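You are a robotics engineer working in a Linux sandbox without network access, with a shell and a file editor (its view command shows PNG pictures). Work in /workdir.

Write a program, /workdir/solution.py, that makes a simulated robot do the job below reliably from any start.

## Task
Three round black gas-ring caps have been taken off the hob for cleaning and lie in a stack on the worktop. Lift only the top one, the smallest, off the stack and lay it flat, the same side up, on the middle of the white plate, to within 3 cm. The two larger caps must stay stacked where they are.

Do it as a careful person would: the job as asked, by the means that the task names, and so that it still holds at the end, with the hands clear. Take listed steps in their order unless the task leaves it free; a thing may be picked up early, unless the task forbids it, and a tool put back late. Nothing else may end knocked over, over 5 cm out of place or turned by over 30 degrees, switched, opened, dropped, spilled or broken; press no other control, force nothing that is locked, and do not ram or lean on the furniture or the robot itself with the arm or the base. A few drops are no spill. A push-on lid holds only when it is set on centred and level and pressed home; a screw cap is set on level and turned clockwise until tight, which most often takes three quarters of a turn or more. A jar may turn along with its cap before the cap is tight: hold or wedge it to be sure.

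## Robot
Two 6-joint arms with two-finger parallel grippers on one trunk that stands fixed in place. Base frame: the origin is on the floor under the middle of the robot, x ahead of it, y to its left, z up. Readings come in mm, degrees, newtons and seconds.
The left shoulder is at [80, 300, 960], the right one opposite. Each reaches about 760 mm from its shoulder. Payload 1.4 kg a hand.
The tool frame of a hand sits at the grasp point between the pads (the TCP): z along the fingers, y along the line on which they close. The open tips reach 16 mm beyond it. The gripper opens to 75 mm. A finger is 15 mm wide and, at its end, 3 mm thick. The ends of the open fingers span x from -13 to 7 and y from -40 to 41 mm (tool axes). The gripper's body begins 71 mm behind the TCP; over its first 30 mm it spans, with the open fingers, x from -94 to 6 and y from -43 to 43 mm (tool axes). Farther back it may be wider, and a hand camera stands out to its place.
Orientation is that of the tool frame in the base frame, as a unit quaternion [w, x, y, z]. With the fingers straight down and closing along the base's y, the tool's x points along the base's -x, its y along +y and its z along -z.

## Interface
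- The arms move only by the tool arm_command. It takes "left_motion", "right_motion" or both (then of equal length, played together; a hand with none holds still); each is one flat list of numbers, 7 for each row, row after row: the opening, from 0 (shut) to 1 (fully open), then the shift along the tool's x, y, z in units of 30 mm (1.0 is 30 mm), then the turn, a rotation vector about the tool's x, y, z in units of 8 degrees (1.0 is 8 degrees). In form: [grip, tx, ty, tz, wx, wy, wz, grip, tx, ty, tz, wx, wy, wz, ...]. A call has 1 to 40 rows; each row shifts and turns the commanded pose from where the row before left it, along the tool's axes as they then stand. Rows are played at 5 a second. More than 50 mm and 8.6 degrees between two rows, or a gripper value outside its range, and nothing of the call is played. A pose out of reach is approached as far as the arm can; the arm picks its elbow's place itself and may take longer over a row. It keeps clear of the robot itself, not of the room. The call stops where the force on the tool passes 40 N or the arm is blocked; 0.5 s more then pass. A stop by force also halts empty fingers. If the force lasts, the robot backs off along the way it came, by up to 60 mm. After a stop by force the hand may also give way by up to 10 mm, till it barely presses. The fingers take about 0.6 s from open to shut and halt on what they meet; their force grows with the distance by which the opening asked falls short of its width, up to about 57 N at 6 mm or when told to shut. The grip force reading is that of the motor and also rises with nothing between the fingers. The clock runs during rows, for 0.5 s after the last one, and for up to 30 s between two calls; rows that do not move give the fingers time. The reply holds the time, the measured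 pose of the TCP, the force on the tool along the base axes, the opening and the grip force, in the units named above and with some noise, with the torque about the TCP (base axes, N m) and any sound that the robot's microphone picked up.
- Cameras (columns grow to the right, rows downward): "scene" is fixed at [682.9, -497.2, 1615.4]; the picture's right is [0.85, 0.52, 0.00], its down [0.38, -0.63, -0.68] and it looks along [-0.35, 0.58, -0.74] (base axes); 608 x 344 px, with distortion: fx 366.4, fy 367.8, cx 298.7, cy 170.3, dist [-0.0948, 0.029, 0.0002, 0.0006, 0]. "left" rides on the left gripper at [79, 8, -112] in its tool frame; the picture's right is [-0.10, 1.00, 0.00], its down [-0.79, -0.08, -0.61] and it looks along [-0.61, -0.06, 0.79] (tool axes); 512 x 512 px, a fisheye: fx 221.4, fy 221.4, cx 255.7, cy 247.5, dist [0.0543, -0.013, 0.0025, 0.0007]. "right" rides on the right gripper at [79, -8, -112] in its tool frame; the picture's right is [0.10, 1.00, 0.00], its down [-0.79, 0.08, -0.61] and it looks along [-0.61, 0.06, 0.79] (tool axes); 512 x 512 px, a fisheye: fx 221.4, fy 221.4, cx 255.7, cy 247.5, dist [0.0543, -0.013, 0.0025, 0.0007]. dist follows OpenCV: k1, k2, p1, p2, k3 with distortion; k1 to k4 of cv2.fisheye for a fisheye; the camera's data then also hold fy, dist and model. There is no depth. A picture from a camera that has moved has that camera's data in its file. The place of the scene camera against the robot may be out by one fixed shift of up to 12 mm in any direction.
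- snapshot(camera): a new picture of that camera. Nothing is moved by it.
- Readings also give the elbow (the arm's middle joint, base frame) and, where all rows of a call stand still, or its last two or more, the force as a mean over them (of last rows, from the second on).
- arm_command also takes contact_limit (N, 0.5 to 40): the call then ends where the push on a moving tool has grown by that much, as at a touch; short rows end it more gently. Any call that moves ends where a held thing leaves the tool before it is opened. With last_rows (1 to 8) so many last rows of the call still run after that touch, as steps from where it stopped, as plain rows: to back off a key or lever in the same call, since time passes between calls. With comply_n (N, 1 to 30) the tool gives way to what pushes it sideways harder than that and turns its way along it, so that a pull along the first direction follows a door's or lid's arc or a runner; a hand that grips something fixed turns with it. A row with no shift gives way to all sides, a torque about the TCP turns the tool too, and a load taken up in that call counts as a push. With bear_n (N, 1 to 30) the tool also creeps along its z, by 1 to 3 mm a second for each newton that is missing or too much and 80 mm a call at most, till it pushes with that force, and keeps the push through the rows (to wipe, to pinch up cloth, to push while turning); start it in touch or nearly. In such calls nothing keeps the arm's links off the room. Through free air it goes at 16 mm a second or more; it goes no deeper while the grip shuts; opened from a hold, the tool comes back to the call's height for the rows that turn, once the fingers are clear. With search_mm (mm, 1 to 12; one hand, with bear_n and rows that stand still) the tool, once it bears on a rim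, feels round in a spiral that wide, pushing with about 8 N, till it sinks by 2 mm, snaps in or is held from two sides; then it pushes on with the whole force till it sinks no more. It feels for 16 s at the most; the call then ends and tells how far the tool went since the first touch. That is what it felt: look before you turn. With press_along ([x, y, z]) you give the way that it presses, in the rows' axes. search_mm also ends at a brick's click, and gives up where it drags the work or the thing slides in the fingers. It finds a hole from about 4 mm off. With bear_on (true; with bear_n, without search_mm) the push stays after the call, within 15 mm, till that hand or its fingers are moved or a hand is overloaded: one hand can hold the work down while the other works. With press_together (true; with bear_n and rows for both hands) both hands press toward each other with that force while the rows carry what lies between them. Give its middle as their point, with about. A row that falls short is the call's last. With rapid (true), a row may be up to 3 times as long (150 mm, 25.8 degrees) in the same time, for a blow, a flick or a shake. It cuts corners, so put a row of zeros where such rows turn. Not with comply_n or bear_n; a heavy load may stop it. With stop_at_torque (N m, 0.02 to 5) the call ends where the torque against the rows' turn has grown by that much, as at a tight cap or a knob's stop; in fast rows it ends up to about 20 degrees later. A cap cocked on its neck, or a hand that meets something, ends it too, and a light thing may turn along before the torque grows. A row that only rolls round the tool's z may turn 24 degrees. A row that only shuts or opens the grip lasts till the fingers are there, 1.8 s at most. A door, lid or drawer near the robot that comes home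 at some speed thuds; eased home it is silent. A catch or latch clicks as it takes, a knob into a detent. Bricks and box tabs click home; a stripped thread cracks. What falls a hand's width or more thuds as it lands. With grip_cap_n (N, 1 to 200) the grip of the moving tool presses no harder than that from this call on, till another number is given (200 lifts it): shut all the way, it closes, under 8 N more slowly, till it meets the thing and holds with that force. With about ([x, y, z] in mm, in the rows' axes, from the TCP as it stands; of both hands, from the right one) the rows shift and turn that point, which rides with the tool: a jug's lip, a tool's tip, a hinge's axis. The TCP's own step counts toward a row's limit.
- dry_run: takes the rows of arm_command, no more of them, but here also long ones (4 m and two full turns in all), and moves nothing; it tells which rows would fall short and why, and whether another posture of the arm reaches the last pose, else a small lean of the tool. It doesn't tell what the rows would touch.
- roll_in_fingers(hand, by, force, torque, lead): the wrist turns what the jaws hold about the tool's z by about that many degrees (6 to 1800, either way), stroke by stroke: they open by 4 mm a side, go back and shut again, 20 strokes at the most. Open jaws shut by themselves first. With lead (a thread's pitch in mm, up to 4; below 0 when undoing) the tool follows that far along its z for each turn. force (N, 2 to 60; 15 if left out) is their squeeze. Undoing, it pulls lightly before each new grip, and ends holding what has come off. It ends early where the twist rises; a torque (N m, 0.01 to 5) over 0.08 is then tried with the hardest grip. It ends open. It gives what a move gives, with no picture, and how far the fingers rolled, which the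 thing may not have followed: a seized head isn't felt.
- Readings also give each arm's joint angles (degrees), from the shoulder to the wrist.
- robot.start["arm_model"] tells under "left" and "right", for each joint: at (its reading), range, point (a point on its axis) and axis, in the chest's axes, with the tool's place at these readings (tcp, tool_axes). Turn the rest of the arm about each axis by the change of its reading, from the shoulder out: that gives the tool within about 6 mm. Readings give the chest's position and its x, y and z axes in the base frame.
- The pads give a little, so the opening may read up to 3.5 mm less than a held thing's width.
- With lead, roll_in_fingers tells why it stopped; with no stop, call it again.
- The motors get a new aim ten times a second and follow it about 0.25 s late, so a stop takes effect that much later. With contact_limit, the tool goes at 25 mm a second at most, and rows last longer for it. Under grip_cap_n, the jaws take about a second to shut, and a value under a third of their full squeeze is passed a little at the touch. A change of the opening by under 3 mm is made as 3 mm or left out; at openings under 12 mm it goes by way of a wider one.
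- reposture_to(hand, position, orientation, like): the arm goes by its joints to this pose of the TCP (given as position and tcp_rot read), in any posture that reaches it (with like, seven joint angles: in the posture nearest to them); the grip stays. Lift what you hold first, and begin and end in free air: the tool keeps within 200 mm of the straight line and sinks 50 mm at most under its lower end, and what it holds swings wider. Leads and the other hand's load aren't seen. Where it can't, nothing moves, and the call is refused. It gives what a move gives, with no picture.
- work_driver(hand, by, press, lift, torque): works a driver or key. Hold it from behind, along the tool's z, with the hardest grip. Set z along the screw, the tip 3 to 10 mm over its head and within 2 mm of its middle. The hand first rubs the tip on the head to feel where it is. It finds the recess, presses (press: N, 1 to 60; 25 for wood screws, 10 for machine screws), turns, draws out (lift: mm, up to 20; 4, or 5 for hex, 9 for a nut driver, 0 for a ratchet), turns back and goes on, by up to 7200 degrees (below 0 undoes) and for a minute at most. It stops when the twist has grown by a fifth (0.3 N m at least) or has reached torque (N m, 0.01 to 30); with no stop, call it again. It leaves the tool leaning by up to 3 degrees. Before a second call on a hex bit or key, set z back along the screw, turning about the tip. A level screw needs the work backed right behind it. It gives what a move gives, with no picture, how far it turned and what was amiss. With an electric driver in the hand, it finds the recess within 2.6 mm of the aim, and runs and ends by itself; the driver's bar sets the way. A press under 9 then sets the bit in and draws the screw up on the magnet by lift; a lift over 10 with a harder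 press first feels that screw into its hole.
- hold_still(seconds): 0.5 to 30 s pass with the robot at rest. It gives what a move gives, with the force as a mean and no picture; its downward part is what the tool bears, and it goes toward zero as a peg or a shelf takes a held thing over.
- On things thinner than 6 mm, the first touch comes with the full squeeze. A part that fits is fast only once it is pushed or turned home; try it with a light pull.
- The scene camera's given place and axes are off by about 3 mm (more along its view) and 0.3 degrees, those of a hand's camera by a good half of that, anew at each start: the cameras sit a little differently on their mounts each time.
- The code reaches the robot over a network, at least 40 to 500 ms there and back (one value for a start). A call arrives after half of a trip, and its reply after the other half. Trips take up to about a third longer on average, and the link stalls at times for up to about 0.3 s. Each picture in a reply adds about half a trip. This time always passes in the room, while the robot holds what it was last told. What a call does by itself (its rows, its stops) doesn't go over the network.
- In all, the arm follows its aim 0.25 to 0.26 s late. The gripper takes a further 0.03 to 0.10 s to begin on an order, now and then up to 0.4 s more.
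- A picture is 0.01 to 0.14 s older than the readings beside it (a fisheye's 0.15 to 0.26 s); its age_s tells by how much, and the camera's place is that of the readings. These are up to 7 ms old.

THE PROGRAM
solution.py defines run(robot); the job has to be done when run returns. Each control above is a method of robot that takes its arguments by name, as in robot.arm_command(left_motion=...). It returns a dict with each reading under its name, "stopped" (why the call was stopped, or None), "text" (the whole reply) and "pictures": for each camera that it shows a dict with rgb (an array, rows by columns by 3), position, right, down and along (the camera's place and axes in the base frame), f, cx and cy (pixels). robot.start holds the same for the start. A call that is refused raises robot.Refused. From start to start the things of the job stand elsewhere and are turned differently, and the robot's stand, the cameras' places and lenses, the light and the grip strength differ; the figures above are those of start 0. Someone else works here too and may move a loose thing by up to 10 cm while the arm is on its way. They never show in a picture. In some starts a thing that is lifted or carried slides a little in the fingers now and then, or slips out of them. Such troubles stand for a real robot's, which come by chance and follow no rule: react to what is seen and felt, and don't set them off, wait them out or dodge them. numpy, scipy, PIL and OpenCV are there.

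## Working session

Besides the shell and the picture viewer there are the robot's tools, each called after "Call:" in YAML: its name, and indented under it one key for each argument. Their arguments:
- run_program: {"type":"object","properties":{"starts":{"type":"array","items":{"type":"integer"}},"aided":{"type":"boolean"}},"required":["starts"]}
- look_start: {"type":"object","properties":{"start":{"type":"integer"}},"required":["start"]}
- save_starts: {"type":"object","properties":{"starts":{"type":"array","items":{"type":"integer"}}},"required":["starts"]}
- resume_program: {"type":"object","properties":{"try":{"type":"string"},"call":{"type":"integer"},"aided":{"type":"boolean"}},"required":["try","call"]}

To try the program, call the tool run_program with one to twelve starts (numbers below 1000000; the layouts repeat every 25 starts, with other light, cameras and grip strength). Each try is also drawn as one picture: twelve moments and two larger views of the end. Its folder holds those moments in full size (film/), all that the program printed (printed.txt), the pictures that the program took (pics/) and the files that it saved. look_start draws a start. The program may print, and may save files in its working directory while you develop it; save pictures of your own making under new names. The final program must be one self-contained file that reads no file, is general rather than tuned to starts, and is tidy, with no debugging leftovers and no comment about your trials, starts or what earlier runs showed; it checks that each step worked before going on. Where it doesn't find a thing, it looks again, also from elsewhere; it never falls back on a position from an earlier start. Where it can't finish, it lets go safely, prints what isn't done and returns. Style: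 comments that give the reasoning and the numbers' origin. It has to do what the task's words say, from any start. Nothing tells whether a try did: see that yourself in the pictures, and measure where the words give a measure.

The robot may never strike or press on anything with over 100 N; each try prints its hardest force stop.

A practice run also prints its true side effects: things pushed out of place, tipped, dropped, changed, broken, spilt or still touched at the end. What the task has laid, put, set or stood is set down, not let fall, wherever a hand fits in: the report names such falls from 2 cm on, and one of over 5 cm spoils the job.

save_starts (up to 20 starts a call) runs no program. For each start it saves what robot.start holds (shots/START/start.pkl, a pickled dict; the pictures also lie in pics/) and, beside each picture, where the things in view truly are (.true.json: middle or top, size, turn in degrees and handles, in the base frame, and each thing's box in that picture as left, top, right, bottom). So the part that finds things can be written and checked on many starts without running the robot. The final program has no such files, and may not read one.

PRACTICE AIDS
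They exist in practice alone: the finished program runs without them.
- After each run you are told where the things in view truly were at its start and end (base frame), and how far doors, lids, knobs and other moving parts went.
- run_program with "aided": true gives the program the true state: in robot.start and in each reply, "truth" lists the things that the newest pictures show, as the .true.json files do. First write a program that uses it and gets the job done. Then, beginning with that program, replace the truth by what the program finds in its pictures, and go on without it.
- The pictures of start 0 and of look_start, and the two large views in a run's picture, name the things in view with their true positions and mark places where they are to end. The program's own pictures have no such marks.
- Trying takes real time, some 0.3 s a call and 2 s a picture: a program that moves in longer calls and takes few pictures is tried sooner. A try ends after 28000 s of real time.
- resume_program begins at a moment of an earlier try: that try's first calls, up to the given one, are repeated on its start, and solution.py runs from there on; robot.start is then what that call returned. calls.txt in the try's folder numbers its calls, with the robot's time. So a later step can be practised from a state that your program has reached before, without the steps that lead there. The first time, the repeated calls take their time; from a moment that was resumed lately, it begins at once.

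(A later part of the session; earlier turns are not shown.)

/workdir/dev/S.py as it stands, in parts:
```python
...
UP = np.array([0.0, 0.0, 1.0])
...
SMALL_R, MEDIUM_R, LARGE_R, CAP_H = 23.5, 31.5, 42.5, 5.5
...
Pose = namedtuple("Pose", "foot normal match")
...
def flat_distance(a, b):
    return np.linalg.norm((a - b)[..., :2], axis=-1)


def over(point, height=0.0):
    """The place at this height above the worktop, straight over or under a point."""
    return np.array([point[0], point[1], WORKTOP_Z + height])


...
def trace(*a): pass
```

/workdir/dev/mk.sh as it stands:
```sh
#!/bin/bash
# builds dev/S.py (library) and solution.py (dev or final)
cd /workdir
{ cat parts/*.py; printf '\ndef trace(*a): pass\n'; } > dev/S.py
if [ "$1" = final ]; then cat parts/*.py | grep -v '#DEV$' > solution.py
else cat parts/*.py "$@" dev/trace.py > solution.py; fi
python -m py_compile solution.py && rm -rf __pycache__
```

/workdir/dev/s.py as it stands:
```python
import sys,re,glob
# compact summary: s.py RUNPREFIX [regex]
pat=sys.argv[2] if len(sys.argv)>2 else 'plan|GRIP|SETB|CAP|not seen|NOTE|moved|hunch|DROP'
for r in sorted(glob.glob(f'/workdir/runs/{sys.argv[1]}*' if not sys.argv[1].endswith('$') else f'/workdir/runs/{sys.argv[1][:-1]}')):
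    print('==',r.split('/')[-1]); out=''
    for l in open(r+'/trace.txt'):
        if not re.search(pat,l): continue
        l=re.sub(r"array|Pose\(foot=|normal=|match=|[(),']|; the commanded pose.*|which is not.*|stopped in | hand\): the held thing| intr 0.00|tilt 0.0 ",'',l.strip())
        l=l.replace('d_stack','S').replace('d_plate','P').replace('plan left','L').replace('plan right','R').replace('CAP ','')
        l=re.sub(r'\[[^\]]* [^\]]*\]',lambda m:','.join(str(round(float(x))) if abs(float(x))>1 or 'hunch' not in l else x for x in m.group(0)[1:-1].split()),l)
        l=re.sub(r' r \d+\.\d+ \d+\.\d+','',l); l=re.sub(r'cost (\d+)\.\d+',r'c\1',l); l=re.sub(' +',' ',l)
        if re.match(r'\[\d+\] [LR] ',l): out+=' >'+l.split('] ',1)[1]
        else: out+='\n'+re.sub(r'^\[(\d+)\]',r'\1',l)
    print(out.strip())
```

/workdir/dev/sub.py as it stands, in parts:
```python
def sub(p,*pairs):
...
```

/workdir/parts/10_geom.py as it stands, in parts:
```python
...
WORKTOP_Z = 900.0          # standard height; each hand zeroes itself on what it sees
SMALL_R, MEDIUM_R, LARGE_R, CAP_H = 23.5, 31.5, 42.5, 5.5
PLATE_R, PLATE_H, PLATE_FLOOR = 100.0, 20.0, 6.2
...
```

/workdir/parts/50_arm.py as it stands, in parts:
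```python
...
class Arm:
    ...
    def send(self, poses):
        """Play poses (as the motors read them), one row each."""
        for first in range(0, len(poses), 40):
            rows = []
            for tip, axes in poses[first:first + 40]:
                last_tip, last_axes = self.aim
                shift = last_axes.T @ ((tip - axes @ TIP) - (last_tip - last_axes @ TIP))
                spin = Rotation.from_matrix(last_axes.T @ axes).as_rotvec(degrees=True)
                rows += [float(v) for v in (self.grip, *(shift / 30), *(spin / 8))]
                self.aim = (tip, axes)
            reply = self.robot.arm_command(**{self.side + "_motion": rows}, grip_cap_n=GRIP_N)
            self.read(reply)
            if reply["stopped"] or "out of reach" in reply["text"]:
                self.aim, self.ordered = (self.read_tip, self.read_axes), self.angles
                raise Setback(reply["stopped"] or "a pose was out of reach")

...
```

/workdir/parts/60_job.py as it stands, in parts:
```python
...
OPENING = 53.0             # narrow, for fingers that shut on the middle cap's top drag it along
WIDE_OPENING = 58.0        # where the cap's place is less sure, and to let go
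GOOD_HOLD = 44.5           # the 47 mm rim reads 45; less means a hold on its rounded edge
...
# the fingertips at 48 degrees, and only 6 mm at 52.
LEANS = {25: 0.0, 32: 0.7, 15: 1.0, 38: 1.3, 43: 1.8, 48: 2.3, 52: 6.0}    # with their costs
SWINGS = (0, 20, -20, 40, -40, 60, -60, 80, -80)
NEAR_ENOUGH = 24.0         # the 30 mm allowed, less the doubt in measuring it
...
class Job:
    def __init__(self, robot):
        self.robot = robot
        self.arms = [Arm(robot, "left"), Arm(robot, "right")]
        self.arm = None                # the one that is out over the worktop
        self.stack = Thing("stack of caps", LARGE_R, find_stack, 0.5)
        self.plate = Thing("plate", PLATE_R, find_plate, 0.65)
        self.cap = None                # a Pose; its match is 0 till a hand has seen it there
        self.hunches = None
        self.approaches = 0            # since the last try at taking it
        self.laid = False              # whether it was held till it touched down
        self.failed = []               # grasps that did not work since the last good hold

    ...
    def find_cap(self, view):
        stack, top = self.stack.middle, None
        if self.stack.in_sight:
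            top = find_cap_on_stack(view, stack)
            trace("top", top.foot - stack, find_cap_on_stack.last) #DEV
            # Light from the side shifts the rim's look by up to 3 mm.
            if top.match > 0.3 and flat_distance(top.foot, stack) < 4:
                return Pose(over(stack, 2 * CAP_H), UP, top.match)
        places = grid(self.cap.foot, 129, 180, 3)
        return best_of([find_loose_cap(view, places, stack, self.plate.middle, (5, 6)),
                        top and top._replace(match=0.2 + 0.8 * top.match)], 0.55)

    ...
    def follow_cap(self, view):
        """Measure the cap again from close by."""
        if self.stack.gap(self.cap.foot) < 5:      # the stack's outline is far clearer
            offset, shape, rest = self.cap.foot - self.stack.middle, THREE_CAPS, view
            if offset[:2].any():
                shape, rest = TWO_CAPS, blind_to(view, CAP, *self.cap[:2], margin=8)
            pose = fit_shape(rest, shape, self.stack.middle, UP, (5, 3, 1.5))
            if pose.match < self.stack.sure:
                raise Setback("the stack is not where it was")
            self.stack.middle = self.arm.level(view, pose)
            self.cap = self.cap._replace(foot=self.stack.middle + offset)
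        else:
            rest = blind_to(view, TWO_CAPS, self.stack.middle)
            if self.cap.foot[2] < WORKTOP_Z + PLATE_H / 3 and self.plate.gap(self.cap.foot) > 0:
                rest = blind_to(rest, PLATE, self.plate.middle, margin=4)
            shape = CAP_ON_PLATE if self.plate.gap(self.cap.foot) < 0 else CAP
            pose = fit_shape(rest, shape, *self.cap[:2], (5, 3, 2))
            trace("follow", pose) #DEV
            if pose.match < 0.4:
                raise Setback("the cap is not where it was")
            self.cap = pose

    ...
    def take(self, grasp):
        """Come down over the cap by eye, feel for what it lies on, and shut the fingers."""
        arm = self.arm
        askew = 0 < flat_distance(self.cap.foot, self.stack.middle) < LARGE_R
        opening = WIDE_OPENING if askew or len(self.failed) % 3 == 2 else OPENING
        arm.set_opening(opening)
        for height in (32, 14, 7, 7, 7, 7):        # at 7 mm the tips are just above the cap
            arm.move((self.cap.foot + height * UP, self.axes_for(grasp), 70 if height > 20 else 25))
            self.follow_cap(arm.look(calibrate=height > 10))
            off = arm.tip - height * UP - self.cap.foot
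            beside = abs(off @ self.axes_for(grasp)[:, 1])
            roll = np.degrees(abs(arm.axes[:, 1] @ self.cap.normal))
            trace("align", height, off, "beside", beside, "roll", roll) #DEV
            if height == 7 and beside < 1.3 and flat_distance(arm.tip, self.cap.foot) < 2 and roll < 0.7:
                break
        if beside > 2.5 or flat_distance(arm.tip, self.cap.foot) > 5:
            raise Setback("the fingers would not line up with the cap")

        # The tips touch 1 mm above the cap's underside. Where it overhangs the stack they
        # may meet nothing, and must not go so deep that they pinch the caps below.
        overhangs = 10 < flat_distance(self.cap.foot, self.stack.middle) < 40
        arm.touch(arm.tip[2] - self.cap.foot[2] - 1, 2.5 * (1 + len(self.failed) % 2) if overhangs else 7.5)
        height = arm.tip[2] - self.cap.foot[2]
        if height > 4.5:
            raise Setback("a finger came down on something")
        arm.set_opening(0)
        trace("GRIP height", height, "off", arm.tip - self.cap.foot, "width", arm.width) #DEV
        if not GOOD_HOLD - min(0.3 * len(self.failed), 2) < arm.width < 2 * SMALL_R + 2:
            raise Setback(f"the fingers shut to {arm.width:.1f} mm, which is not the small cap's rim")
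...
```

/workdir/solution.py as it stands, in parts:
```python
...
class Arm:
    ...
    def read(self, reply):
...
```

```bash
cd /workdir && cat > dev/topbias.py <<'E'
import glob,pickle,re,numpy as np
np.set_printoptions(suppress=True,precision=1,linewidth=200)
rows=[]
for r in sorted(glob.glob('/workdir/runs/01*')):
    try: notes=pickle.load(open(r+'/notes.pkl','rb'))
    except Exception: continue
    tops={}
    for l in open(r+'/trace.txt'):
        m=re.match(r'\[(\d+)\] top \[([^\]]*)\] \(([\d.\-e]+),',l)
        if m: tops[int(m.group(1))]=(np.array(m.group(2).split(),float),float(m.group(3)))
    out=[]
    for n in notes:
        if n['i'] not in tops or 'small burner cap' not in n['truth']: continue
        t=np.array(n['truth']['small burner cap']['centre'])-np.array(n['truth']['large burner cap']['centre'])
        if np.hypot(*t[:2])>15: continue
        d=n['stack']-n['position']; d[2]=0; d/=np.linalg.norm(d); s=np.array([-d[1],d[0],0])
        e=tops[n['i']][0]-t
        out.append('(%.1f,%.1f|%.0f)'%(e@d,e@s,np.hypot(*t[:2]))); rows.append((e@d,e@s))
    print(r[-12:],' '.join(out))
rows=np.array(rows); print(len(rows),np.median(rows,0),np.percentile(rows,[5,95],axis=0))
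E
python dev/topbias.py
```

```text
s/010_start0 (1.0,-2.0|0)
/010_start19 (0.2,-1.3|0)
/010_start23 (1.1,-2.2|0)
s/010_start5 (1.1,-1.2|0)
/012_start16 (0.8,-1.1|0)
/012_start18 (-0.6,-2.3|0) (2.0,-0.8|0)
/012_start23 (1.7,-2.7|0)
s/012_start3 (0.8,-1.5|0)
s/013_start1 (0.4,-1.8|0)
/013_start10 (-0.7,-1.8|0)
/013_start13 (0.7,-2.0|0)
/014_start10 (-0.5,-1.7|0)
/014_start14 (-0.2,-1.8|0) (-1.1,-2.4|11)
/014_start17 (1.1,-2.0|0)
/015_start27 (-0.3,-1.9|0) (-0.6,-1.6|2)
/015_start28 (0.7,-2.1|0) (0.5,-1.5|3)
/015_start31 (0.7,-1.5|0)
/015_start32 (-0.3,-2.2|0)
/015_start34 (-0.8,-2.1|0)
/015_start48 (1.6,-2.0|0) (1.3,-1.4|3) (1.4,-1.7|3) (2.6,-0.7|13) (2.1,-0.8|13)
28 [ 0.7 -1.8] [[-0.8 -2.3]
 [ 2.1 -0.8]]
```

```bash
cd /workdir && cp -r parts parts_v2 && cat dev/sub.py && python - <<'E'
import sys; sys.path.insert(0,'dev')
from sub import sub
sub('parts/60_job.py',
 ("WIDE_OPENING = 58.0        # where the cap's place is less sure, and to let go","WIDE_OPENING = 56.5        # where the cap's place is less sure"),
 ("48: 2.3, 52: 6.0}","48: 2.3, 52: 8.0}"),
 ("""        self.hunches = None
        self.approaches""","""        self.hunches = None            # further places to look for it
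        self.touched = False           # whether the fingers have been down at it yet
        self.rim_shift = np.zeros(3)   # how far the light displaces its look on the stack
        self.approaches"""),
 ("""            # Light from the side shifts the rim's look by up to 3 mm.
            if top.match > 0.3 and flat_distance(top.foot, stack) < 4:
                return Pose(over(stack, 2 * CAP_H), UP, top.match)
""","""            # Light from the side shifts the rim's look by up to 3 mm. A cap that looks
            # so near the middle of the untouched stack is taken to lie right on it.
            if not self.touched and flat_distance(top.foot, stack) < 4:
                self.rim_shift = over(top.foot) - stack
            top = top._replace(foot=top.foot - self.rim_shift)
            if top.match > 0.3 and flat_distance(top.foot, stack) < 4:
                return top
"""),
 ("            if offset[:2].any():","            if np.hypot(*offset[:2]) > 1:"),
 ("askew = 0 < flat_distance","askew = 4 < flat_distance"),
 ("""        overhangs = 10 <""","""        self.touched = True
        overhangs = 10 <"""),
)
E
dev/mk.sh && echo ok
```

```text
def sub(p,*pairs):
    s=open(p).read()
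    for a,b in pairs:
        if isinstance(a,tuple):
            i=s.index(a[0]); j=s.index(a[1],i); s=s[:i]+b+s[j:]
        else:
            assert a in s,a; s=s.replace(a,b)
    open(p,'w').write(s)
ok
```

Call:
run_program:
  starts: [48,2,9,11,12,15,20,21]
  aided: true

```text
start 48: the program ran to its end; ended at 41 s after 26 calls; force stops 0; side effects: none; picture: runs/016_start48/film.png
truly, at the start (base frame, mm): small burner cap middle [570.0, 173.0, 914.0], turned -90.0 degrees; side plate middle [637.0, -23.0, 910.0], turned 44.0 degrees; oven mode dial middle [437.0, 205.0, 806.0], turned to 0.0 degrees (shut 0.0, open 270.0); oven temperature dial middle [437.0, -135.0, 806.0], turned to 0.0 degrees (shut 0.0, open 260.0); large burner cap middle [570.0, 173.0, 903.0], turned -90.0 degrees; medium burner cap middle [570.0, 173.0, 908.0], turned -90.0 degrees; top kitchen unit drawer middle [697.0, -542.0, 778.0], slid to 0.0 (shut 0.0, open 475.0); whisk middle [745.0, 540.0, 927.0], turned 86.0 degrees; front left knob middle [777.0, 155.0, 916.0], turned to 0.0 degrees (shut 0.0, open 160.0); front right knob middle [777.0, -85.0, 916.0], turned to 0.0 degrees (shut 0.0, open 160.0); back left knob middle [777.0, 75.0, 916.0], turned to 0.0 degrees (shut 0.0, open 160.0)
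truly, at the end (base frame, mm): small burner cap middle [630.0, -24.0, 909.0], turned -106.0 degrees; side plate middle [637.0, -23.0, 910.0], turned 44.0 degrees; oven temperature dial middle [437.0, -135.0, 806.0], turned to 0.0 degrees (shut 0.0, open 260.0); medium burner cap middle [570.0, 173.0, 908.0], turned -90.0 degrees; large burner cap middle [570.0, 173.0, 903.0], turned -90.0 degrees; oven mode dial middle [437.0, 205.0, 806.0], turned to 0.0 degrees (shut 0.0, open 270.0); top kitchen unit drawer middle [697.0, -542.0, 778.0], slid to 0.0 (shut 0.0, open 475.0); front right knob middle [777.0, -85.0, 916.0], turned to 0.0 degrees (shut 0.0, open 160.0); whisk middle [745.0, 540.0, 927.0], turned 86.0 degrees
truly, parts that move: oven mode dial turns from 0 (shut) to 270 (open) degrees: 0 at the start, 0 to 0 on the way, 0 at the end; oven temperature dial turns from 0 (shut) to 260 (open) degrees: 0 at the start, 0 to 0 on the way, 0 at the end; top kitchen unit drawer slides from 0 (shut) to 475 (open) mm: 0 at the start, 0 to 0 on the way, 0 at the end; front left knob turns from 0 (shut) to 160 (open) degrees: 0 at the start, 0 to 0 on the way, 0 at the end; front right knob turns from 0 (shut) to 160 (open) degrees: 0 at the start, 0 to 0 on the way, 0 at the end; back left knob turns from 0 (shut) to 160 (open) degrees: 0 at the start, 0 to 0 on the way, 0 at the end; back right knob turns from 0 (shut) to 160 (open) degrees: 0 at the start, 0 to 0 on the way, 0 at the end; oven door turns from 0 (shut) to 88 (open) degrees: -0 at the start, -0 to -0 on the way, -0 at the end
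The small cap lies flat on the plate, 9 mm from its middle.

start 2: the program ran to its end; ended at 49 s after 29 calls; force stops 0; side effects: none; picture: runs/016_start2/film.png
truly, at the start (base frame, mm): small burner cap middle [474.0, 50.0, 914.0], turned -90.0 degrees; side plate middle [503.0, -173.0, 910.0], turned 149.0 degrees; oven temperature dial middle [387.0, -185.0, 806.0], turned to 0.0 degrees (shut 0.0, open 260.0); oven mode dial middle [387.0, 155.0, 806.0], turned to 0.0 degrees (shut 0.0, open 270.0); large burner cap middle [474.0, 50.0, 903.0], turned -90.0 degrees; medium burner cap middle [474.0, 50.0, 908.0], turned -90.0 degrees; whisk middle [695.0, 490.0, 927.0], turned 86.0 degrees
truly, at the end (base frame, mm): small burner cap middle [500.0, -175.0, 909.0], turned -114.0 degrees; side plate middle [503.0, -173.0, 910.0], turned 149.0 degrees; oven mode dial middle [387.0, 155.0, 806.0], turned to 0.0 degrees (shut 0.0, open 270.0); large burner cap middle [474.0, 50.0, 903.0], turned -90.0 degrees; oven temperature dial middle [387.0, -185.0, 806.0], turned to 0.0 degrees (shut 0.0, open 260.0); medium burner cap middle [474.0, 50.0, 908.0], turned -90.0 degrees; front right knob middle [727.0, -135.0, 916.0], turned to 0.0 degrees (shut 0.0, open 160.0); whisk middle [695.0, 490.0, 927.0], turned 86.0 degrees
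truly, parts that move: oven temperature dial turns from 0 (shut) to 260 (open) degrees: 0 at the start, 0 to 0 on the way, 0 at the end; oven mode dial turns from 0 (shut) to 270 (open) degrees: 0 at the start, 0 to 0 on the way, 0 at the end; back left knob turns from 0 (shut) to 160 (open) degrees: 0 at the start, 0 to 0 on the way, 0 at the end; front left knob turns from 0 (shut) to 160 (open) degrees: 0 at the start, 0 to 0 on the way, 0 at the end; back right knob turns from 0 (shut) to 160 (open) degrees: 0 at the start, 0 to 0 on the way, 0 at the end; front right knob turns from 0 (shut) to 160 (open) degrees: 0 at the start, 0 to 0 on the way, 0 at the end; oven door turns from 0 (shut) to 88 (open) degrees: -0 at the start, -0 to -0 on the way, -0 at the end
The small cap lies flat on the plate, 5 mm from its middle.

start 9: the program ran to its end; ended at 149 s after 93 calls; force stops 0; side effects: none; picture: runs/016_start9/film.png
truly, at the start (base frame, mm): small burner cap middle [470.0, -84.0, 914.0], turned -90.0 degrees; side plate middle [462.0, -386.0, 910.0], turned -117.0 degrees; oven temperature dial middle [337.0, -185.0, 806.0], turned to 0.0 degrees (shut 0.0, open 260.0); oven mode dial middle [337.0, 155.0, 806.0], turned to 0.0 degrees (shut 0.0, open 270.0); large burner cap middle [470.0, -84.0, 903.0], turned -90.0 degrees; medium burner cap middle [470.0, -84.0, 908.0], turned -90.0 degrees; whisk middle [645.0, 490.0, 927.0], turned 86.0 degrees; front right knob middle [677.0, -135.0, 916.0], turned to 0.0 degrees (shut 0.0, open 160.0); front left knob middle [677.0, 105.0, 916.0], turned to 0.0 degrees (shut 0.0, open 160.0); top kitchen unit drawer middle [597.0, -592.0, 778.0], slid to 0.0 (shut 0.0,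 open 475.0); back right knob middle [677.0, -55.0, 916.0], turned to 0.0 degrees (shut 0.0, open 160.0)
truly, at the end (base frame, mm): small burner cap middle [460.0, -387.0, 909.0], turned -145.0 degrees; side plate middle [462.0, -386.0, 910.0], turned -117.0 degrees; medium burner cap middle [469.0, -82.0, 908.0], turned -90.0 degrees; large burner cap middle [470.0, -84.0, 903.0], turned -90.0 degrees; oven temperature dial middle [337.0, -185.0, 806.0], turned to 0.0 degrees (shut 0.0, open 260.0); oven mode dial middle [337.0, 155.0, 806.0], turned to 0.0 degrees (shut 0.0, open 270.0); whisk middle [645.0, 490.0, 927.0], turned 86.0 degrees; front right knob middle [677.0, -135.0, 916.0], turned to 0.0 degrees (shut 0.0, open 160.0); front left knob middle [677.0, 105.0, 916.0], turned to 0.0 degrees (shut 0.0, open 160.0); measuring jug middle [775.0, 385.0, 972.0], turned 60.0 degrees; back right knob middle [677.0, -55.0, 916.0], turned to 0.0 degrees (shut 0.0, open 160.0); back left knob middle [677.0, 25.0, 916.0], turned to 0.0 degrees (shut 0.0, open 160.0)
truly, parts that move: oven temperature dial turns from 0 (shut) to 260 (open) degrees: 0 at the start, 0 to 0 on the way, 0 at the end; oven mode dial turns from 0 (shut) to 270 (open) degrees: 0 at the start, 0 to 0 on the way, 0 at the end; front right knob turns from 0 (shut) to 160 (open) degrees: 0 at the start, 0 to 0 on the way, 0 at the end; front left knob turns from 0 (shut) to 160 (open) degrees: 0 at the start, 0 to 0 on the way, 0 at the end; top kitchen unit drawer slides from 0 (shut) to 475 (open) mm: 0 at the start, 0 to 0 on the way, 0 at the end; back right knob turns from 0 (shut) to 160 (open) degrees: 0 at the start, 0 to 0 on the way, 0 at the end; back left knob turns from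 0 (shut) to 160 (open) degrees: 0 at the start, 0 to 0 on the way, 0 at the end; oven door turns from 0 (shut) to 88 (open) degrees: -0 at the start, -0 to -0 on the way, -0 at the end
Looking again: stopped in row 15 (right hand): the held thing left the tool; the commanded pose is now the measured one
Looking again: stopped in row 6 (right hand): the held thing left the tool; the commanded pose is now the measured one
Looking again: stopped in row 11 (right hand): the held thing left the tool; the commanded pose is now the measured one
The small cap lies flat on the plate, 3 mm from its middle.

start 11: the program ran to its end; ended at 47 s after 26 calls; force stops 0; side effects: none; picture: runs/016_start11/film.png
truly, at the start (base frame, mm): small burner cap middle [570.0, 283.0, 914.0], turned -90.0 degrees; side plate middle [545.0, -50.0, 910.0], turned 110.0 degrees; oven mode dial middle [437.0, 205.0, 806.0], turned to 0.0 degrees (shut 0.0, open 270.0); large burner cap middle [570.0, 283.0, 903.0], turned -90.0 degrees; medium burner cap middle [570.0, 283.0, 908.0], turned -90.0 degrees; oven temperature dial middle [437.0, -135.0, 806.0], turned to 0.0 degrees (shut 0.0, open 260.0); top kitchen unit drawer middle [697.0, -542.0, 778.0], slid to 0.0 (shut 0.0, open 475.0); front left knob middle [777.0, 155.0, 916.0], turned to 0.0 degrees (shut 0.0, open 160.0); whisk middle [745.0, 540.0, 927.0], turned 86.0 degrees; front right knob middle [777.0, -85.0, 916.0], turned to 0.0 degrees (shut 0.0, open 160.0); back left knob middle [777.0, 75.0, 916.0], turned to 0.0 degrees (shut 0.0, open 160.0)
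truly, at the end (base frame, mm): small burner cap middle [542.0, -48.0, 909.0], turned -124.0 degrees; side plate middle [545.0, -50.0, 910.0], turned 110.0 degrees; oven temperature dial middle [437.0, -135.0, 806.0], turned to 0.0 degrees (shut 0.0, open 260.0); medium burner cap middle [570.0, 284.0, 908.0], turned -90.0 degrees; large burner cap middle [570.0, 283.0, 903.0], turned -90.0 degrees; oven mode dial middle [437.0, 205.0, 806.0], turned to 0.0 degrees (shut 0.0, open 270.0); top kitchen unit drawer middle [697.0, -542.0, 778.0], slid to 0.0 (shut 0.0, open 475.0); front right knob middle [777.0, -85.0, 916.0], turned to 0.0 degrees (shut 0.0, open 160.0)
truly, parts that move: oven mode dial turns from 0 (shut) to 270 (open) degrees: 0 at the start, 0 to 0 on the way, 0 at the end; oven temperature dial turns from 0 (shut) to 260 (open) degrees: 0 at the start, 0 to 0 on the way, 0 at the end; top kitchen unit drawer slides from 0 (shut) to 475 (open) mm: 0 at the start, 0 to 0 on the way, 0 at the end; front left knob turns from 0 (shut) to 160 (open) degrees: 0 at the start, 0 to 0 on the way, 0 at the end; front right knob turns from 0 (shut) to 160 (open) degrees: 0 at the start, 0 to 0 on the way, 0 at the end; back left knob turns from 0 (shut) to 160 (open) degrees: 0 at the start, 0 to 0 on the way, 0 at the end; back right knob turns from 0 (shut) to 160 (open) degrees: 0 at the start, 0 to 0 on the way, 0 at the end; oven door turns from 0 (shut) to 88 (open) degrees: -0 at the start, -0 to -0 on the way, -0 at the end
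The small cap lies flat on the plate, 4 mm from its middle.

start 12: the program ran to its end; ended at 54 s after 32 calls; force stops 0; side effects: none; picture: runs/016_start12/film.png
truly, at the start (base frame, mm): small burner cap middle [520.0, 88.0, 914.0], turned -90.0 degrees; side plate middle [508.0, -77.0, 910.0], turned 84.0 degrees; oven mode dial middle [387.0, 255.0, 806.0], turned to 0.0 degrees (shut 0.0, open 270.0); oven temperature dial middle [387.0, -85.0, 806.0], turned to 0.0 degrees (shut 0.0, open 260.0); large burner cap middle [520.0, 88.0, 903.0], turned -90.0 degrees; medium burner cap middle [520.0, 88.0, 908.0], turned -90.0 degrees; top kitchen unit drawer middle [647.0, -492.0, 778.0], slid to 0.0 (shut 0.0, open 475.0); front left knob middle [727.0, 205.0, 916.0], turned to 0.0 degrees (shut 0.0, open 160.0); oven door middle [416.0, 85.0, 520.0], turned to -0.0 degrees (shut 0.0, open 88.0)
truly, at the end (base frame, mm): small burner cap middle [503.0, -76.0, 909.0], turned -105.0 degrees; side plate middle [508.0, -77.0, 910.0], turned 84.0 degrees; oven temperature dial middle [387.0, -85.0, 806.0], turned to 0.0 degrees (shut 0.0, open 260.0); oven mode dial middle [387.0, 255.0, 806.0], turned to 0.0 degrees (shut 0.0, open 270.0); medium burner cap middle [520.0, 88.0, 908.0], turned -90.0 degrees; large burner cap middle [520.0, 88.0, 903.0], turned -90.0 degrees; front left knob middle [727.0, 205.0, 916.0], turned to 0.0 degrees (shut 0.0, open 160.0); top kitchen unit drawer middle [647.0, -492.0, 778.0], slid to 0.0 (shut 0.0, open 475.0); back left knob middle [727.0, 125.0, 916.0], turned to 0.0 degrees (shut 0.0, open 160.0); whisk middle [695.0, 590.0, 927.0], turned 86.0 degrees
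truly, parts that move: oven mode dial turns from 0 (shut) to 270 (open) degrees: 0 at the start, 0 to 0 on the way, 0 at the end; oven temperature dial turns from 0 (shut) to 260 (open) degrees: 0 at the start, 0 to 0 on the way, 0 at the end; top kitchen unit drawer slides from 0 (shut) to 475 (open) mm: 0 at the start, 0 to 0 on the way, 0 at the end; front left knob turns from 0 (shut) to 160 (open) degrees: 0 at the start, 0 to 0 on the way, 0 at the end; oven door turns from 0 (shut) to 88 (open) degrees: -0 at the start, -0 to -0 on the way, -0 at the end; back left knob turns from 0 (shut) to 160 (open) degrees: 0 at the start, 0 to 0 on the way, 0 at the end; back right knob turns from 0 (shut) to 160 (open) degrees: 0 at the start, 0 to 0 on the way, 0 at the end; front right knob turns from 0 (shut) to 160 (open) degrees: 0 at the start, 0 to 0 on the way, 0 at the end
The small cap lies flat on the plate, 6 mm from its middle.

start 15: the program ran to its end; ended at 44 s after 27 calls; force stops 0; side effects: none; picture: runs/016_start15/film.png
truly, at the start (base frame, mm): small burner cap middle [520.0, 9.0, 914.0], turned -90.0 degrees; side plate middle [519.0, -176.0, 910.0], turned 77.0 degrees; oven mode dial middle [387.0, 255.0, 806.0], turned to 0.0 degrees (shut 0.0, open 270.0); oven temperature dial middle [387.0, -85.0, 806.0], turned to 0.0 degrees (shut 0.0, open 260.0); large burner cap middle [520.0, 9.0, 903.0], turned -90.0 degrees; medium burner cap middle [520.0, 9.0, 908.0], turned -90.0 degrees; top kitchen unit drawer middle [647.0, -492.0, 778.0], slid to 0.0 (shut 0.0, open 475.0); front left knob middle [727.0, 205.0, 916.0], turned to 0.0 degrees (shut 0.0, open 160.0); oven door middle [416.0, 85.0, 520.0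], turned to -0.0 degrees (shut 0.0, open 88.0)
truly, at the end (base frame, mm): small burner cap middle [517.0, -178.0, 909.0], turned -109.0 degrees; side plate middle [519.0, -176.0, 910.0], turned 77.0 degrees; oven mode dial middle [387.0, 255.0, 806.0], turned to 0.0 degrees (shut 0.0, open 270.0); oven temperature dial middle [387.0, -85.0, 806.0], turned to 0.0 degrees (shut 0.0, open 260.0); large burner cap middle [520.0, 9.0, 903.0], turned -90.0 degrees; medium burner cap middle [520.0, 9.0, 908.0], turned -90.0 degrees; front left knob middle [727.0, 205.0, 916.0], turned to 0.0 degrees (shut 0.0, open 160.0); oven door middle [416.0, 85.0, 520.0], turned to -0.0 degrees (shut 0.0, open 88.0); top kitchen unit drawer middle [647.0, -492.0, 778.0], slid to 0.0 (shut 0.0, open 475.0)
truly, parts that move: oven mode dial turns from 0 (shut) to 270 (open) degrees: 0 at the start, 0 to 0 on the way, 0 at the end; oven temperature dial turns from 0 (shut) to 260 (open) degrees: 0 at the start, 0 to 0 on the way, 0 at the end; top kitchen unit drawer slides from 0 (shut) to 475 (open) mm: 0 at the start, 0 to 0 on the way, 0 at the end; front left knob turns from 0 (shut) to 160 (open) degrees: 0 at the start, 0 to 0 on the way, 0 at the end; oven door turns from 0 (shut) to 88 (open) degrees: -0 at the start, -0 to -0 on the way, -0 at the end; front right knob turns from 0 (shut) to 160 (open) degrees: 0 at the start, 0 to 0 on the way, 0 at the end; back right knob turns from 0 (shut) to 160 (open) degrees: 0 at the start, 0 to 0 on the way, 0 at the end; back left knob turns from 0 (shut) to 160 (open) degrees: 0 at the start, 0 to 0 on the way, 0 at the end
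The small cap lies flat on the plate, 3 mm from its middle.

start 20: the program ran to its end; ended at 46 s after 27 calls; force stops 0; side effects: none; picture: runs/016_start20/film.png
truly, at the start (base frame, mm): small burner cap middle [520.0, 182.0, 914.0], turned -90.0 degrees; side plate middle [552.0, -99.0, 910.0], turned -134.0 degrees; oven mode dial middle [387.0, 205.0, 806.0], turned to 0.0 degrees (shut 0.0, open 270.0); oven temperature dial middle [387.0, -135.0, 806.0], turned to 0.0 degrees (shut 0.0, open 260.0); large burner cap middle [520.0, 182.0, 903.0], turned -90.0 degrees; medium burner cap middle [520.0, 182.0, 908.0], turned -90.0 degrees; top kitchen unit drawer middle [647.0, -542.0, 778.0], slid to 0.0 (shut 0.0, open 475.0); whisk middle [695.0, 540.0, 927.0], turned 86.0 degrees; front left knob middle [727.0, 155.0, 916.0], turned to 0.0 degrees (shut 0.0, open 160.0)
truly, at the end (base frame, mm): small burner cap middle [548.0, -100.0, 909.0], turned -115.0 degrees; side plate middle [552.0, -99.0, 910.0], turned -134.0 degrees; oven temperature dial middle [387.0, -135.0, 806.0], turned to 0.0 degrees (shut 0.0, open 260.0); medium burner cap middle [520.0, 182.0, 908.0], turned -90.0 degrees; large burner cap middle [520.0, 182.0, 903.0], turned -90.0 degrees; oven mode dial middle [387.0, 205.0, 806.0], turned to 0.0 degrees (shut 0.0, open 270.0); front left knob middle [727.0, 155.0, 916.0], turned to 0.0 degrees (shut 0.0, open 160.0); whisk middle [695.0, 540.0, 927.0], turned 86.0 degrees; top kitchen unit drawer middle [647.0, -542.0, 778.0], slid to 0.0 (shut 0.0, open 475.0); back left knob middle [727.0, 75.0, 916.0], turned to 0.0 degrees (shut 0.0, open 160.0)
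truly, parts that move: oven mode dial turns from 0 (shut) to 270 (open) degrees: 0 at the start, 0 to 0 on the way, 0 at the end; oven temperature dial turns from 0 (shut) to 260 (open) degrees: 0 at the start, 0 to 0 on the way, 0 at the end; top kitchen unit drawer slides from 0 (shut) to 475 (open) mm: 0 at the start, 0 to 0 on the way, 0 at the end; front left knob turns from 0 (shut) to 160 (open) degrees: 0 at the start, 0 to 0 on the way, 0 at the end; back left knob turns from 0 (shut) to 160 (open) degrees: 0 at the start, 0 to 0 on the way, 0 at the end; back right knob turns from 0 (shut) to 160 (open) degrees: 0 at the start, 0 to 0 on the way, 0 at the end; front right knob turns from 0 (shut) to 160 (open) degrees: 0 at the start, 0 to 0 on the way, 0 at the end; oven door turns from 0 (shut) to 88 (open) degrees: -0 at the start, -0 to -0 on the way, -0 at the end
The small cap lies flat on the plate, 5 mm from its middle.

start 21: the program ran to its end; ended at 45 s after 26 calls; force stops 0; side effects: none; picture: runs/016_start21/film.png
truly, at the start (base frame, mm): small burner cap middle [520.0, 73.0, 914.0], turned -90.0 degrees; side plate middle [520.0, -129.0, 910.0], turned 63.0 degrees; oven temperature dial middle [387.0, -235.0, 806.0], turned to 0.0 degrees (shut 0.0, open 260.0); oven mode dial middle [387.0, 105.0, 806.0], turned to 0.0 degrees (shut 0.0, open 270.0); large burner cap middle [520.0, 73.0, 903.0], turned -90.0 degrees; medium burner cap middle [520.0, 73.0, 908.0], turned -90.0 degrees; whisk middle [695.0, 440.0, 927.0], turned 86.0 degrees; front right knob middle [727.0, -185.0, 916.0], turned to 0.0 degrees (shut 0.0, open 160.0); oven door middle [416.0, -65.0, 520.0], turned to -0.0 degrees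 (shut 0.0, open 88.0)
truly, at the end (base frame, mm): small burner cap middle [517.0, -125.0, 909.0], turned -107.0 degrees; side plate middle [520.0, -129.0, 910.0], turned 63.0 degrees; oven temperature dial middle [387.0, -235.0, 806.0], turned to 0.0 degrees (shut 0.0, open 260.0); medium burner cap middle [520.0, 73.0, 908.0], turned -90.0 degrees; large burner cap middle [520.0, 73.0, 903.0], turned -90.0 degrees; oven mode dial middle [387.0, 105.0, 806.0], turned to 0.0 degrees (shut 0.0, open 270.0); whisk middle [695.0, 440.0, 927.0], turned 86.0 degrees; front right knob middle [727.0, -185.0, 916.0], turned to 0.0 degrees (shut 0.0, open 160.0); oven door middle [416.0, -65.0, 520.0], turned to -0.0 degrees (shut 0.0, open 88.0)
truly, parts that move: oven temperature dial turns from 0 (shut) to 260 (open) degrees: 0 at the start, 0 to 0 on the way, 0 at the end; oven mode dial turns from 0 (shut) to 270 (open) degrees: 0 at the start, 0 to 0 on the way, 0 at the end; front right knob turns from 0 (shut) to 160 (open) degrees: 0 at the start, 0 to 0 on the way, 0 at the end; oven door turns from 0 (shut) to 88 (open) degrees: -0 at the start, -0 to -0 on the way, -0 at the end; front left knob turns from 0 (shut) to 160 (open) degrees: 0 at the start, 0 to 0 on the way, 0 at the end; back left knob turns from 0 (shut) to 160 (open) degrees: 0 at the start, 0 to 0 on the way, 0 at the end; back right knob turns from 0 (shut) to 160 (open) degrees: 0 at the start, 0 to 0 on the way, 0 at the end
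The small cap lies flat on the plate, 6 mm from its middle.
```

```bash
cd /workdir && python dev/s.py 016 | cut -c1-200
```

```text
== 016_start11
>L 0 43 c7
5 S 0,0,11 P 36,330,11 m 0.81 TRUE 0,0,11 25,333,11 0 >L 0 43 c0
16 GRIP height 0.30 off -1,0,0 width 45.40
24 S -30,-331,6 P -4,2,6 m 0.98 TRUE -28,-331,6 -3,2,6 0
== 016_start12
>L 0 43 c7
5 S 0,0,11 P 15,164,11 m 0.90 TRUE 0,0,11 12,165,11 0 >L 0 43 c0
19 GRIP height 0.31 off 2,0,0 width 45.50
28 S -21,-164,6 P -6,1,6 m 0.96 TRUE -17,-164,6 -5,1,6 0
== 016_start15
>R 0 38 c7
5 S 0,0,11 P -3,200,11 m 0.80 TRUE 0,0,11 1,185,11 0 >R 0 38 cost -0.20
17 GRIP height -0.81 off 0,0,0 width 45.60
25 S -3,-190,6 P -3,-2,6 m 0.98 TRUE -3,-187,6 -2,-2,6 0
== 016_start2
>R 0 38 c7
5 S 0,0,11 P -26,226,11 m 0.85 TRUE 0,0,11 -29,223,11 0 >R 0 38 cost -0.20
19 GRIP height -0.13 off 2,1,0 width 45.20
27 S 23,-226,6 P -5,-2,6 m 0.97 TRUE 26,-225,6 -3,-2,6 0
== 016_start20
>L 0 48 c9
5 S 0,0,11 P -21,274,11 m 0.81 TRUE 0,0,11 -32,281,11 0 >L 0 48 c3
17 GRIP height 0.70 off 0,0,1 width 45.20
25 S 27,-281,6 P -5,0,6 m 0.86 TRUE 28,-282,6 -4,-1,6 0
== 016_start21
>L 0 48 c8
5 S 0,0,11 P 2,203,11 m 0.91 TRUE 0,0,11 0,202,11 0 >L 0 48 c2
16 GRIP height 0.63 off 0,-1,0 width 45.10
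24 S -8,-200,6 P -4,5,6 m 0.96 TRUE -3,-198,6 -3,4,6 0
== 016_start48
>L 0 48 c14
5 S 0,0,11 P -51,201,11 m 0.88 TRUE 0,0,11 -67,196,11 0 >L 0 48 c6
16 GRIP height 0.88 off 2,-1,1 width 45.20
24 S 54,-202,6 P -9,1,6 m 0.90 TRUE 60,-197,6 -7,-1,6 0
== 016_start9
>R 0 25 c0
18 S 0,0,11 P 0,315,11 m 0.77 TRUE 0,0,11 8,302,11 0 >R 0 25 cost -1.50
32 GRIP height -0.90 off 1,0,-1 width 45.20
33 SETBACK row 15 right left the tool
37 S -6,-140,0 P 3,178,0 m 0.91 TRUE -10,-123,0 -2,179,0 0 >R 0 32 c0
40 S -21,-125,0 P 5,180,0 m 0.92 TRUE -10,-123,0 -2,179,0 0 >R 0 32 cost -0.80
51 GRIP height -0.09 off -1,-1,0 width 46.00
52 SETBACK row 6 right left the tool
55 S -20,-120,0 P 6,184,0 m 0.91 TRUE -12,-120,0 -4,182,0 0 >R 0 25 c0
66 GRIP height -0.99 off -1,0,-1 width 45.20
67 SETBACK row 11 right left the tool
71 S -28,-114,0 P -2,190,0 m 0.92 TRUE -17,-112,0 -9,190,0 0 >R 0 32 c0
83 GRIP height -0.92 off 1,-1,-1 width 45.20
91 S -22,-312,6 P -3,0,6 m 0.95 TRUE -10,-303,6 -2,-1,6 0
```

View /workdir/runs/016_start9/film.png

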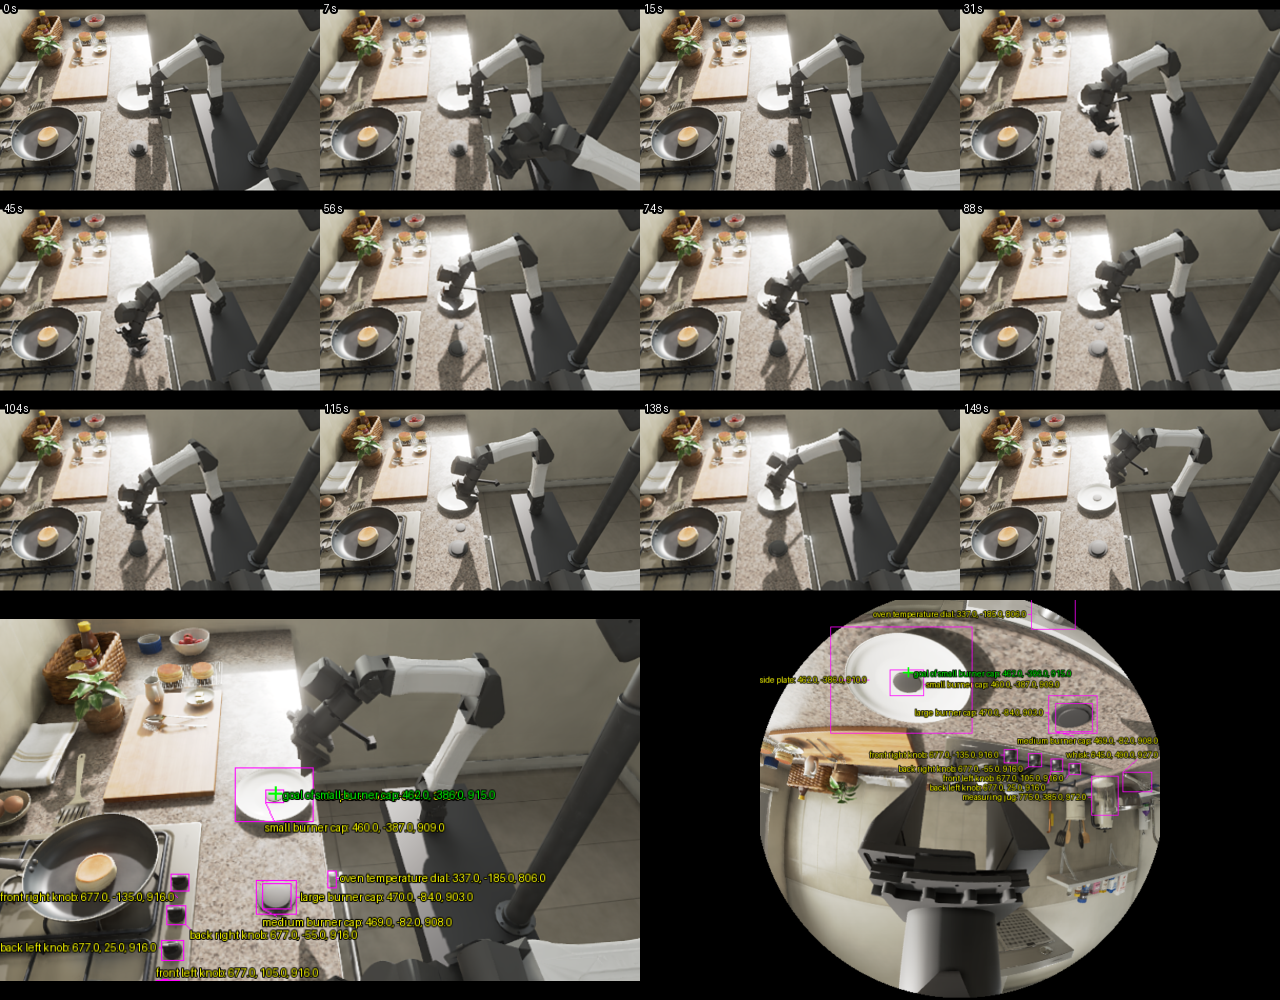

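```bash
cd /workdir && dev/mk.sh final && wc -l solution.py && grep -n -i -E 'trace|DEV|truth|note\(|\.last|open\(|pickle|start [0-9]|trial|runs?/' solution.py; python -m pyflakes solution.py 2>&1 | head; python - <<'E'
import re,ast
src=open('/workdir/solution.py').read()
t=ast.parse(src)
names=set()
for n in ast.walk(t):
    if isinstance(n,(ast.FunctionDef,ast.ClassDef)): names.add(n.name)
    if isinstance(n,ast.Name) and isinstance(n.ctx,ast.Store): names.add(n.id)
    if isinstance(n,ast.Attribute) and isinstance(n.ctx,ast.Store): names.add(n.attr)
print([x for x in sorted(names) if len(re.findall(r'\b'+re.escape(x)+r'\b',src))<2])
print(max(len(l) for l in src.splitlines()))
E
```

```text
1122 solution.py
python3.13: No module named pyflakes
[]
120
```

```bash
cd /workdir && python - <<'E'
import sys; sys.path.insert(0,'dev')
from sub import sub
sub('parts/10_geom.py',
 ("SMALL_R, MEDIUM_R, LARGE_R, CAP_H =","# The caps' and the plate's own dimensions; where they are is always found by sight.\nSMALL_R, MEDIUM_R, LARGE_R, CAP_H ="),
)
sub('parts/60_job.py',
 ("SWINGS = (0, 20, -20, 40, -40, 60, -60, 80, -80)","SWINGS = (0, 20, -20, 40, -40, 60, -60, 80, -80)    # to get past what stands beside the cap"),
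)
sub('parts/50_arm.py',
 ('''"""Play poses (as the motors read them), one row each."""''','''"""Play poses (as the motors read them), one row each, in units of 30 mm and 8 degrees."""'''),
)
E
dev/mk.sh final && cp solution.py final_v1.py && grep -c DEV solution.py; grep -n '#' solution.py | grep -v -- '# --' | sed -E 's/^([0-9]+):.*(# .*)/\1 \2/' | cut -c1-130
```

```text
0
23 # standard height; each hand zeroes itself on what it sees
24 # The caps' and the plate's own dimensions; where they are is always found by sight.
27 # inside: radii, heights
29 # How the ground round a thing differs from it, as weights of brightness and of warmth.
30 # A sunlit cap is as bright as the worktop and its shadow darker, but neither is as brown.
32 # A round thing: rings of (radius, height) for each convex part, the circle that stands
33 # for it in a coarse search, and its ground.
35 # Where a thing is: the middle of its underside, its axis, and how well it fits (0 to 1).
46 # white bleeds over its edge
54 # ample for the cap; a hard squeeze would shoot it out sideways
55 # Midway between the fingers' lowest corners when the hand leans outward (tool frame).
57 # A finger's outline as its camera sees it: tool x, distance outside the opening, tool z.
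153 # In logarithms, exposure and colour cast drop out of all differences.
158 # black outside the lens's circle
172 # the polynomial folds back far outside
218 # Averaging along the outline wipes out the worktop's speckle.
224 # Glare may be brighter than the plate, and no edge beyond other things is its rim.
228 # From afar only a lasting step counts, not the thin lines of the inner rims.
236 # 5 % a pixel: half clear
241 # How far a view may be out in height and tilt.
243 # a hand's, by the arm's readings
244 # from afar, those few degrees come to more
245 # near where the hand was last levelled by sight
260 # A fisheye bends the outline, but it is convex in a pinhole view aimed at the thing.
288 # the tilt is kept as a slope in per cent
309 # least squares that discounts stray edges
315 # Up to 40 % of the outline may be hidden without counting against the match.
339 # Under 10 pixels across, any bar of the hob's grate would pass for a cap.
343 # 1 if a threshold parts inside from ground
348 # the hob's steel looks warm too, but yellow, not red
350 # on the plate's brim, some of the ground is worktop
353 # glare can outshine the plate, but not on all sides
370 # Doubt about height and tilt is doubt about how large the thing looks.
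388 # It may have caught on a shadow: start again nearer and farther.
396 # a cap that lies flat is seen at less tilt than this
449 # the larger caps' own dark bands
456 # No worktop may show where the cap would be.
462 # The middle of the peak is steadier than its top.
469 # the third of the seven readings is no joint
471 # The elbow reads 14 degrees when straight, and the arm jerks about near that. These
472 # readings keep it 4 mm short of full stretch at all times, and 10 mm in what is planned.
474 # How far each joint trails its order; refined from move to move.
476 # The links bend unseen by the motors: mm of droop for each mm of reach beyond 400.
517 # from the tool's axes as read to the true ones
518 # how much lower than read it is, besides the droop
520 # for turning back and forth
523 # rows count from the last order
540 # The model is a few mm out, so take the angles at which it gives the pose read.
649 # Each joint is led by its friction in the way that it is turning. The last row
650 # takes most of the lead off, or the joint would creep on.
675 # too early may be friction
681 # a capped grip needs a second to settle
691 # given to 2 mm
743 # a round is one approach, or one try at taking and laying the cap
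744 # narrow, for fingers that shut on the middle cap's top drag it along
745 # where the cap's place is less sure
746 # the 47 mm rim reads 45; less means a hold on its rounded edge
747 # More lean reaches farther, but brings the hand's camera down: it hangs 16 mm above
748 # the fingertips at 48 degrees, and only 6 mm at 52.
749 # with their costs
750 # to get past what stands beside the cap
751 # the 30 mm allowed, less the doubt in measuring it
752 # so much of that may be given up for lack of reach
754 # How to take the cap: the arm, its hand's turn away from straight out, and its lean.
778 # the one that is out over the worktop
781 # a Pose; its match is 0 till a hand has seen it there
782 # further places to look for it
783 # whether the fingers have been down at it yet
784 # how far the light displaces its look on the stack
785 # since the last try at taking it
786 # whether it was held till it touched down
787 # grasps that did not work since the last good hold
832 # it hangs in front of the worktop's edge
867 # it has just been missed there
881 # from aside, only a clear fit counts
896 # Light from the side shifts the rim's look by up to 3 mm. A cap that looks
897 # so near the middle of the untouched stack is taken to lie right on it.
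917 # has someone moved the plate meanwhile?
940 # the stack's outline is far clearer
987 # 30 mm of spare reach covers what is not yet measured
1000 # Near full stretch the hand is hard to steer, so keep 50 mm in hand to pick up.
1006 # Each new look shifts the costs a little, so be ever less willing to change.
1013 # it may have been misjudged: look from another side
1033 # at 7 mm the tips are just above the cap
1044 # The tips touch 1 mm above the cap's underside. Where it overhangs the stack they
1045 # may meet nothing, and must not go so deep that they pinch the caps below.
1060 # A cap on the worktop may lie partly under the plate's brim; it comes out sideways.
1069 # Over a long way the hand's height drifts by up to 10 mm, and it needs a new look.
```

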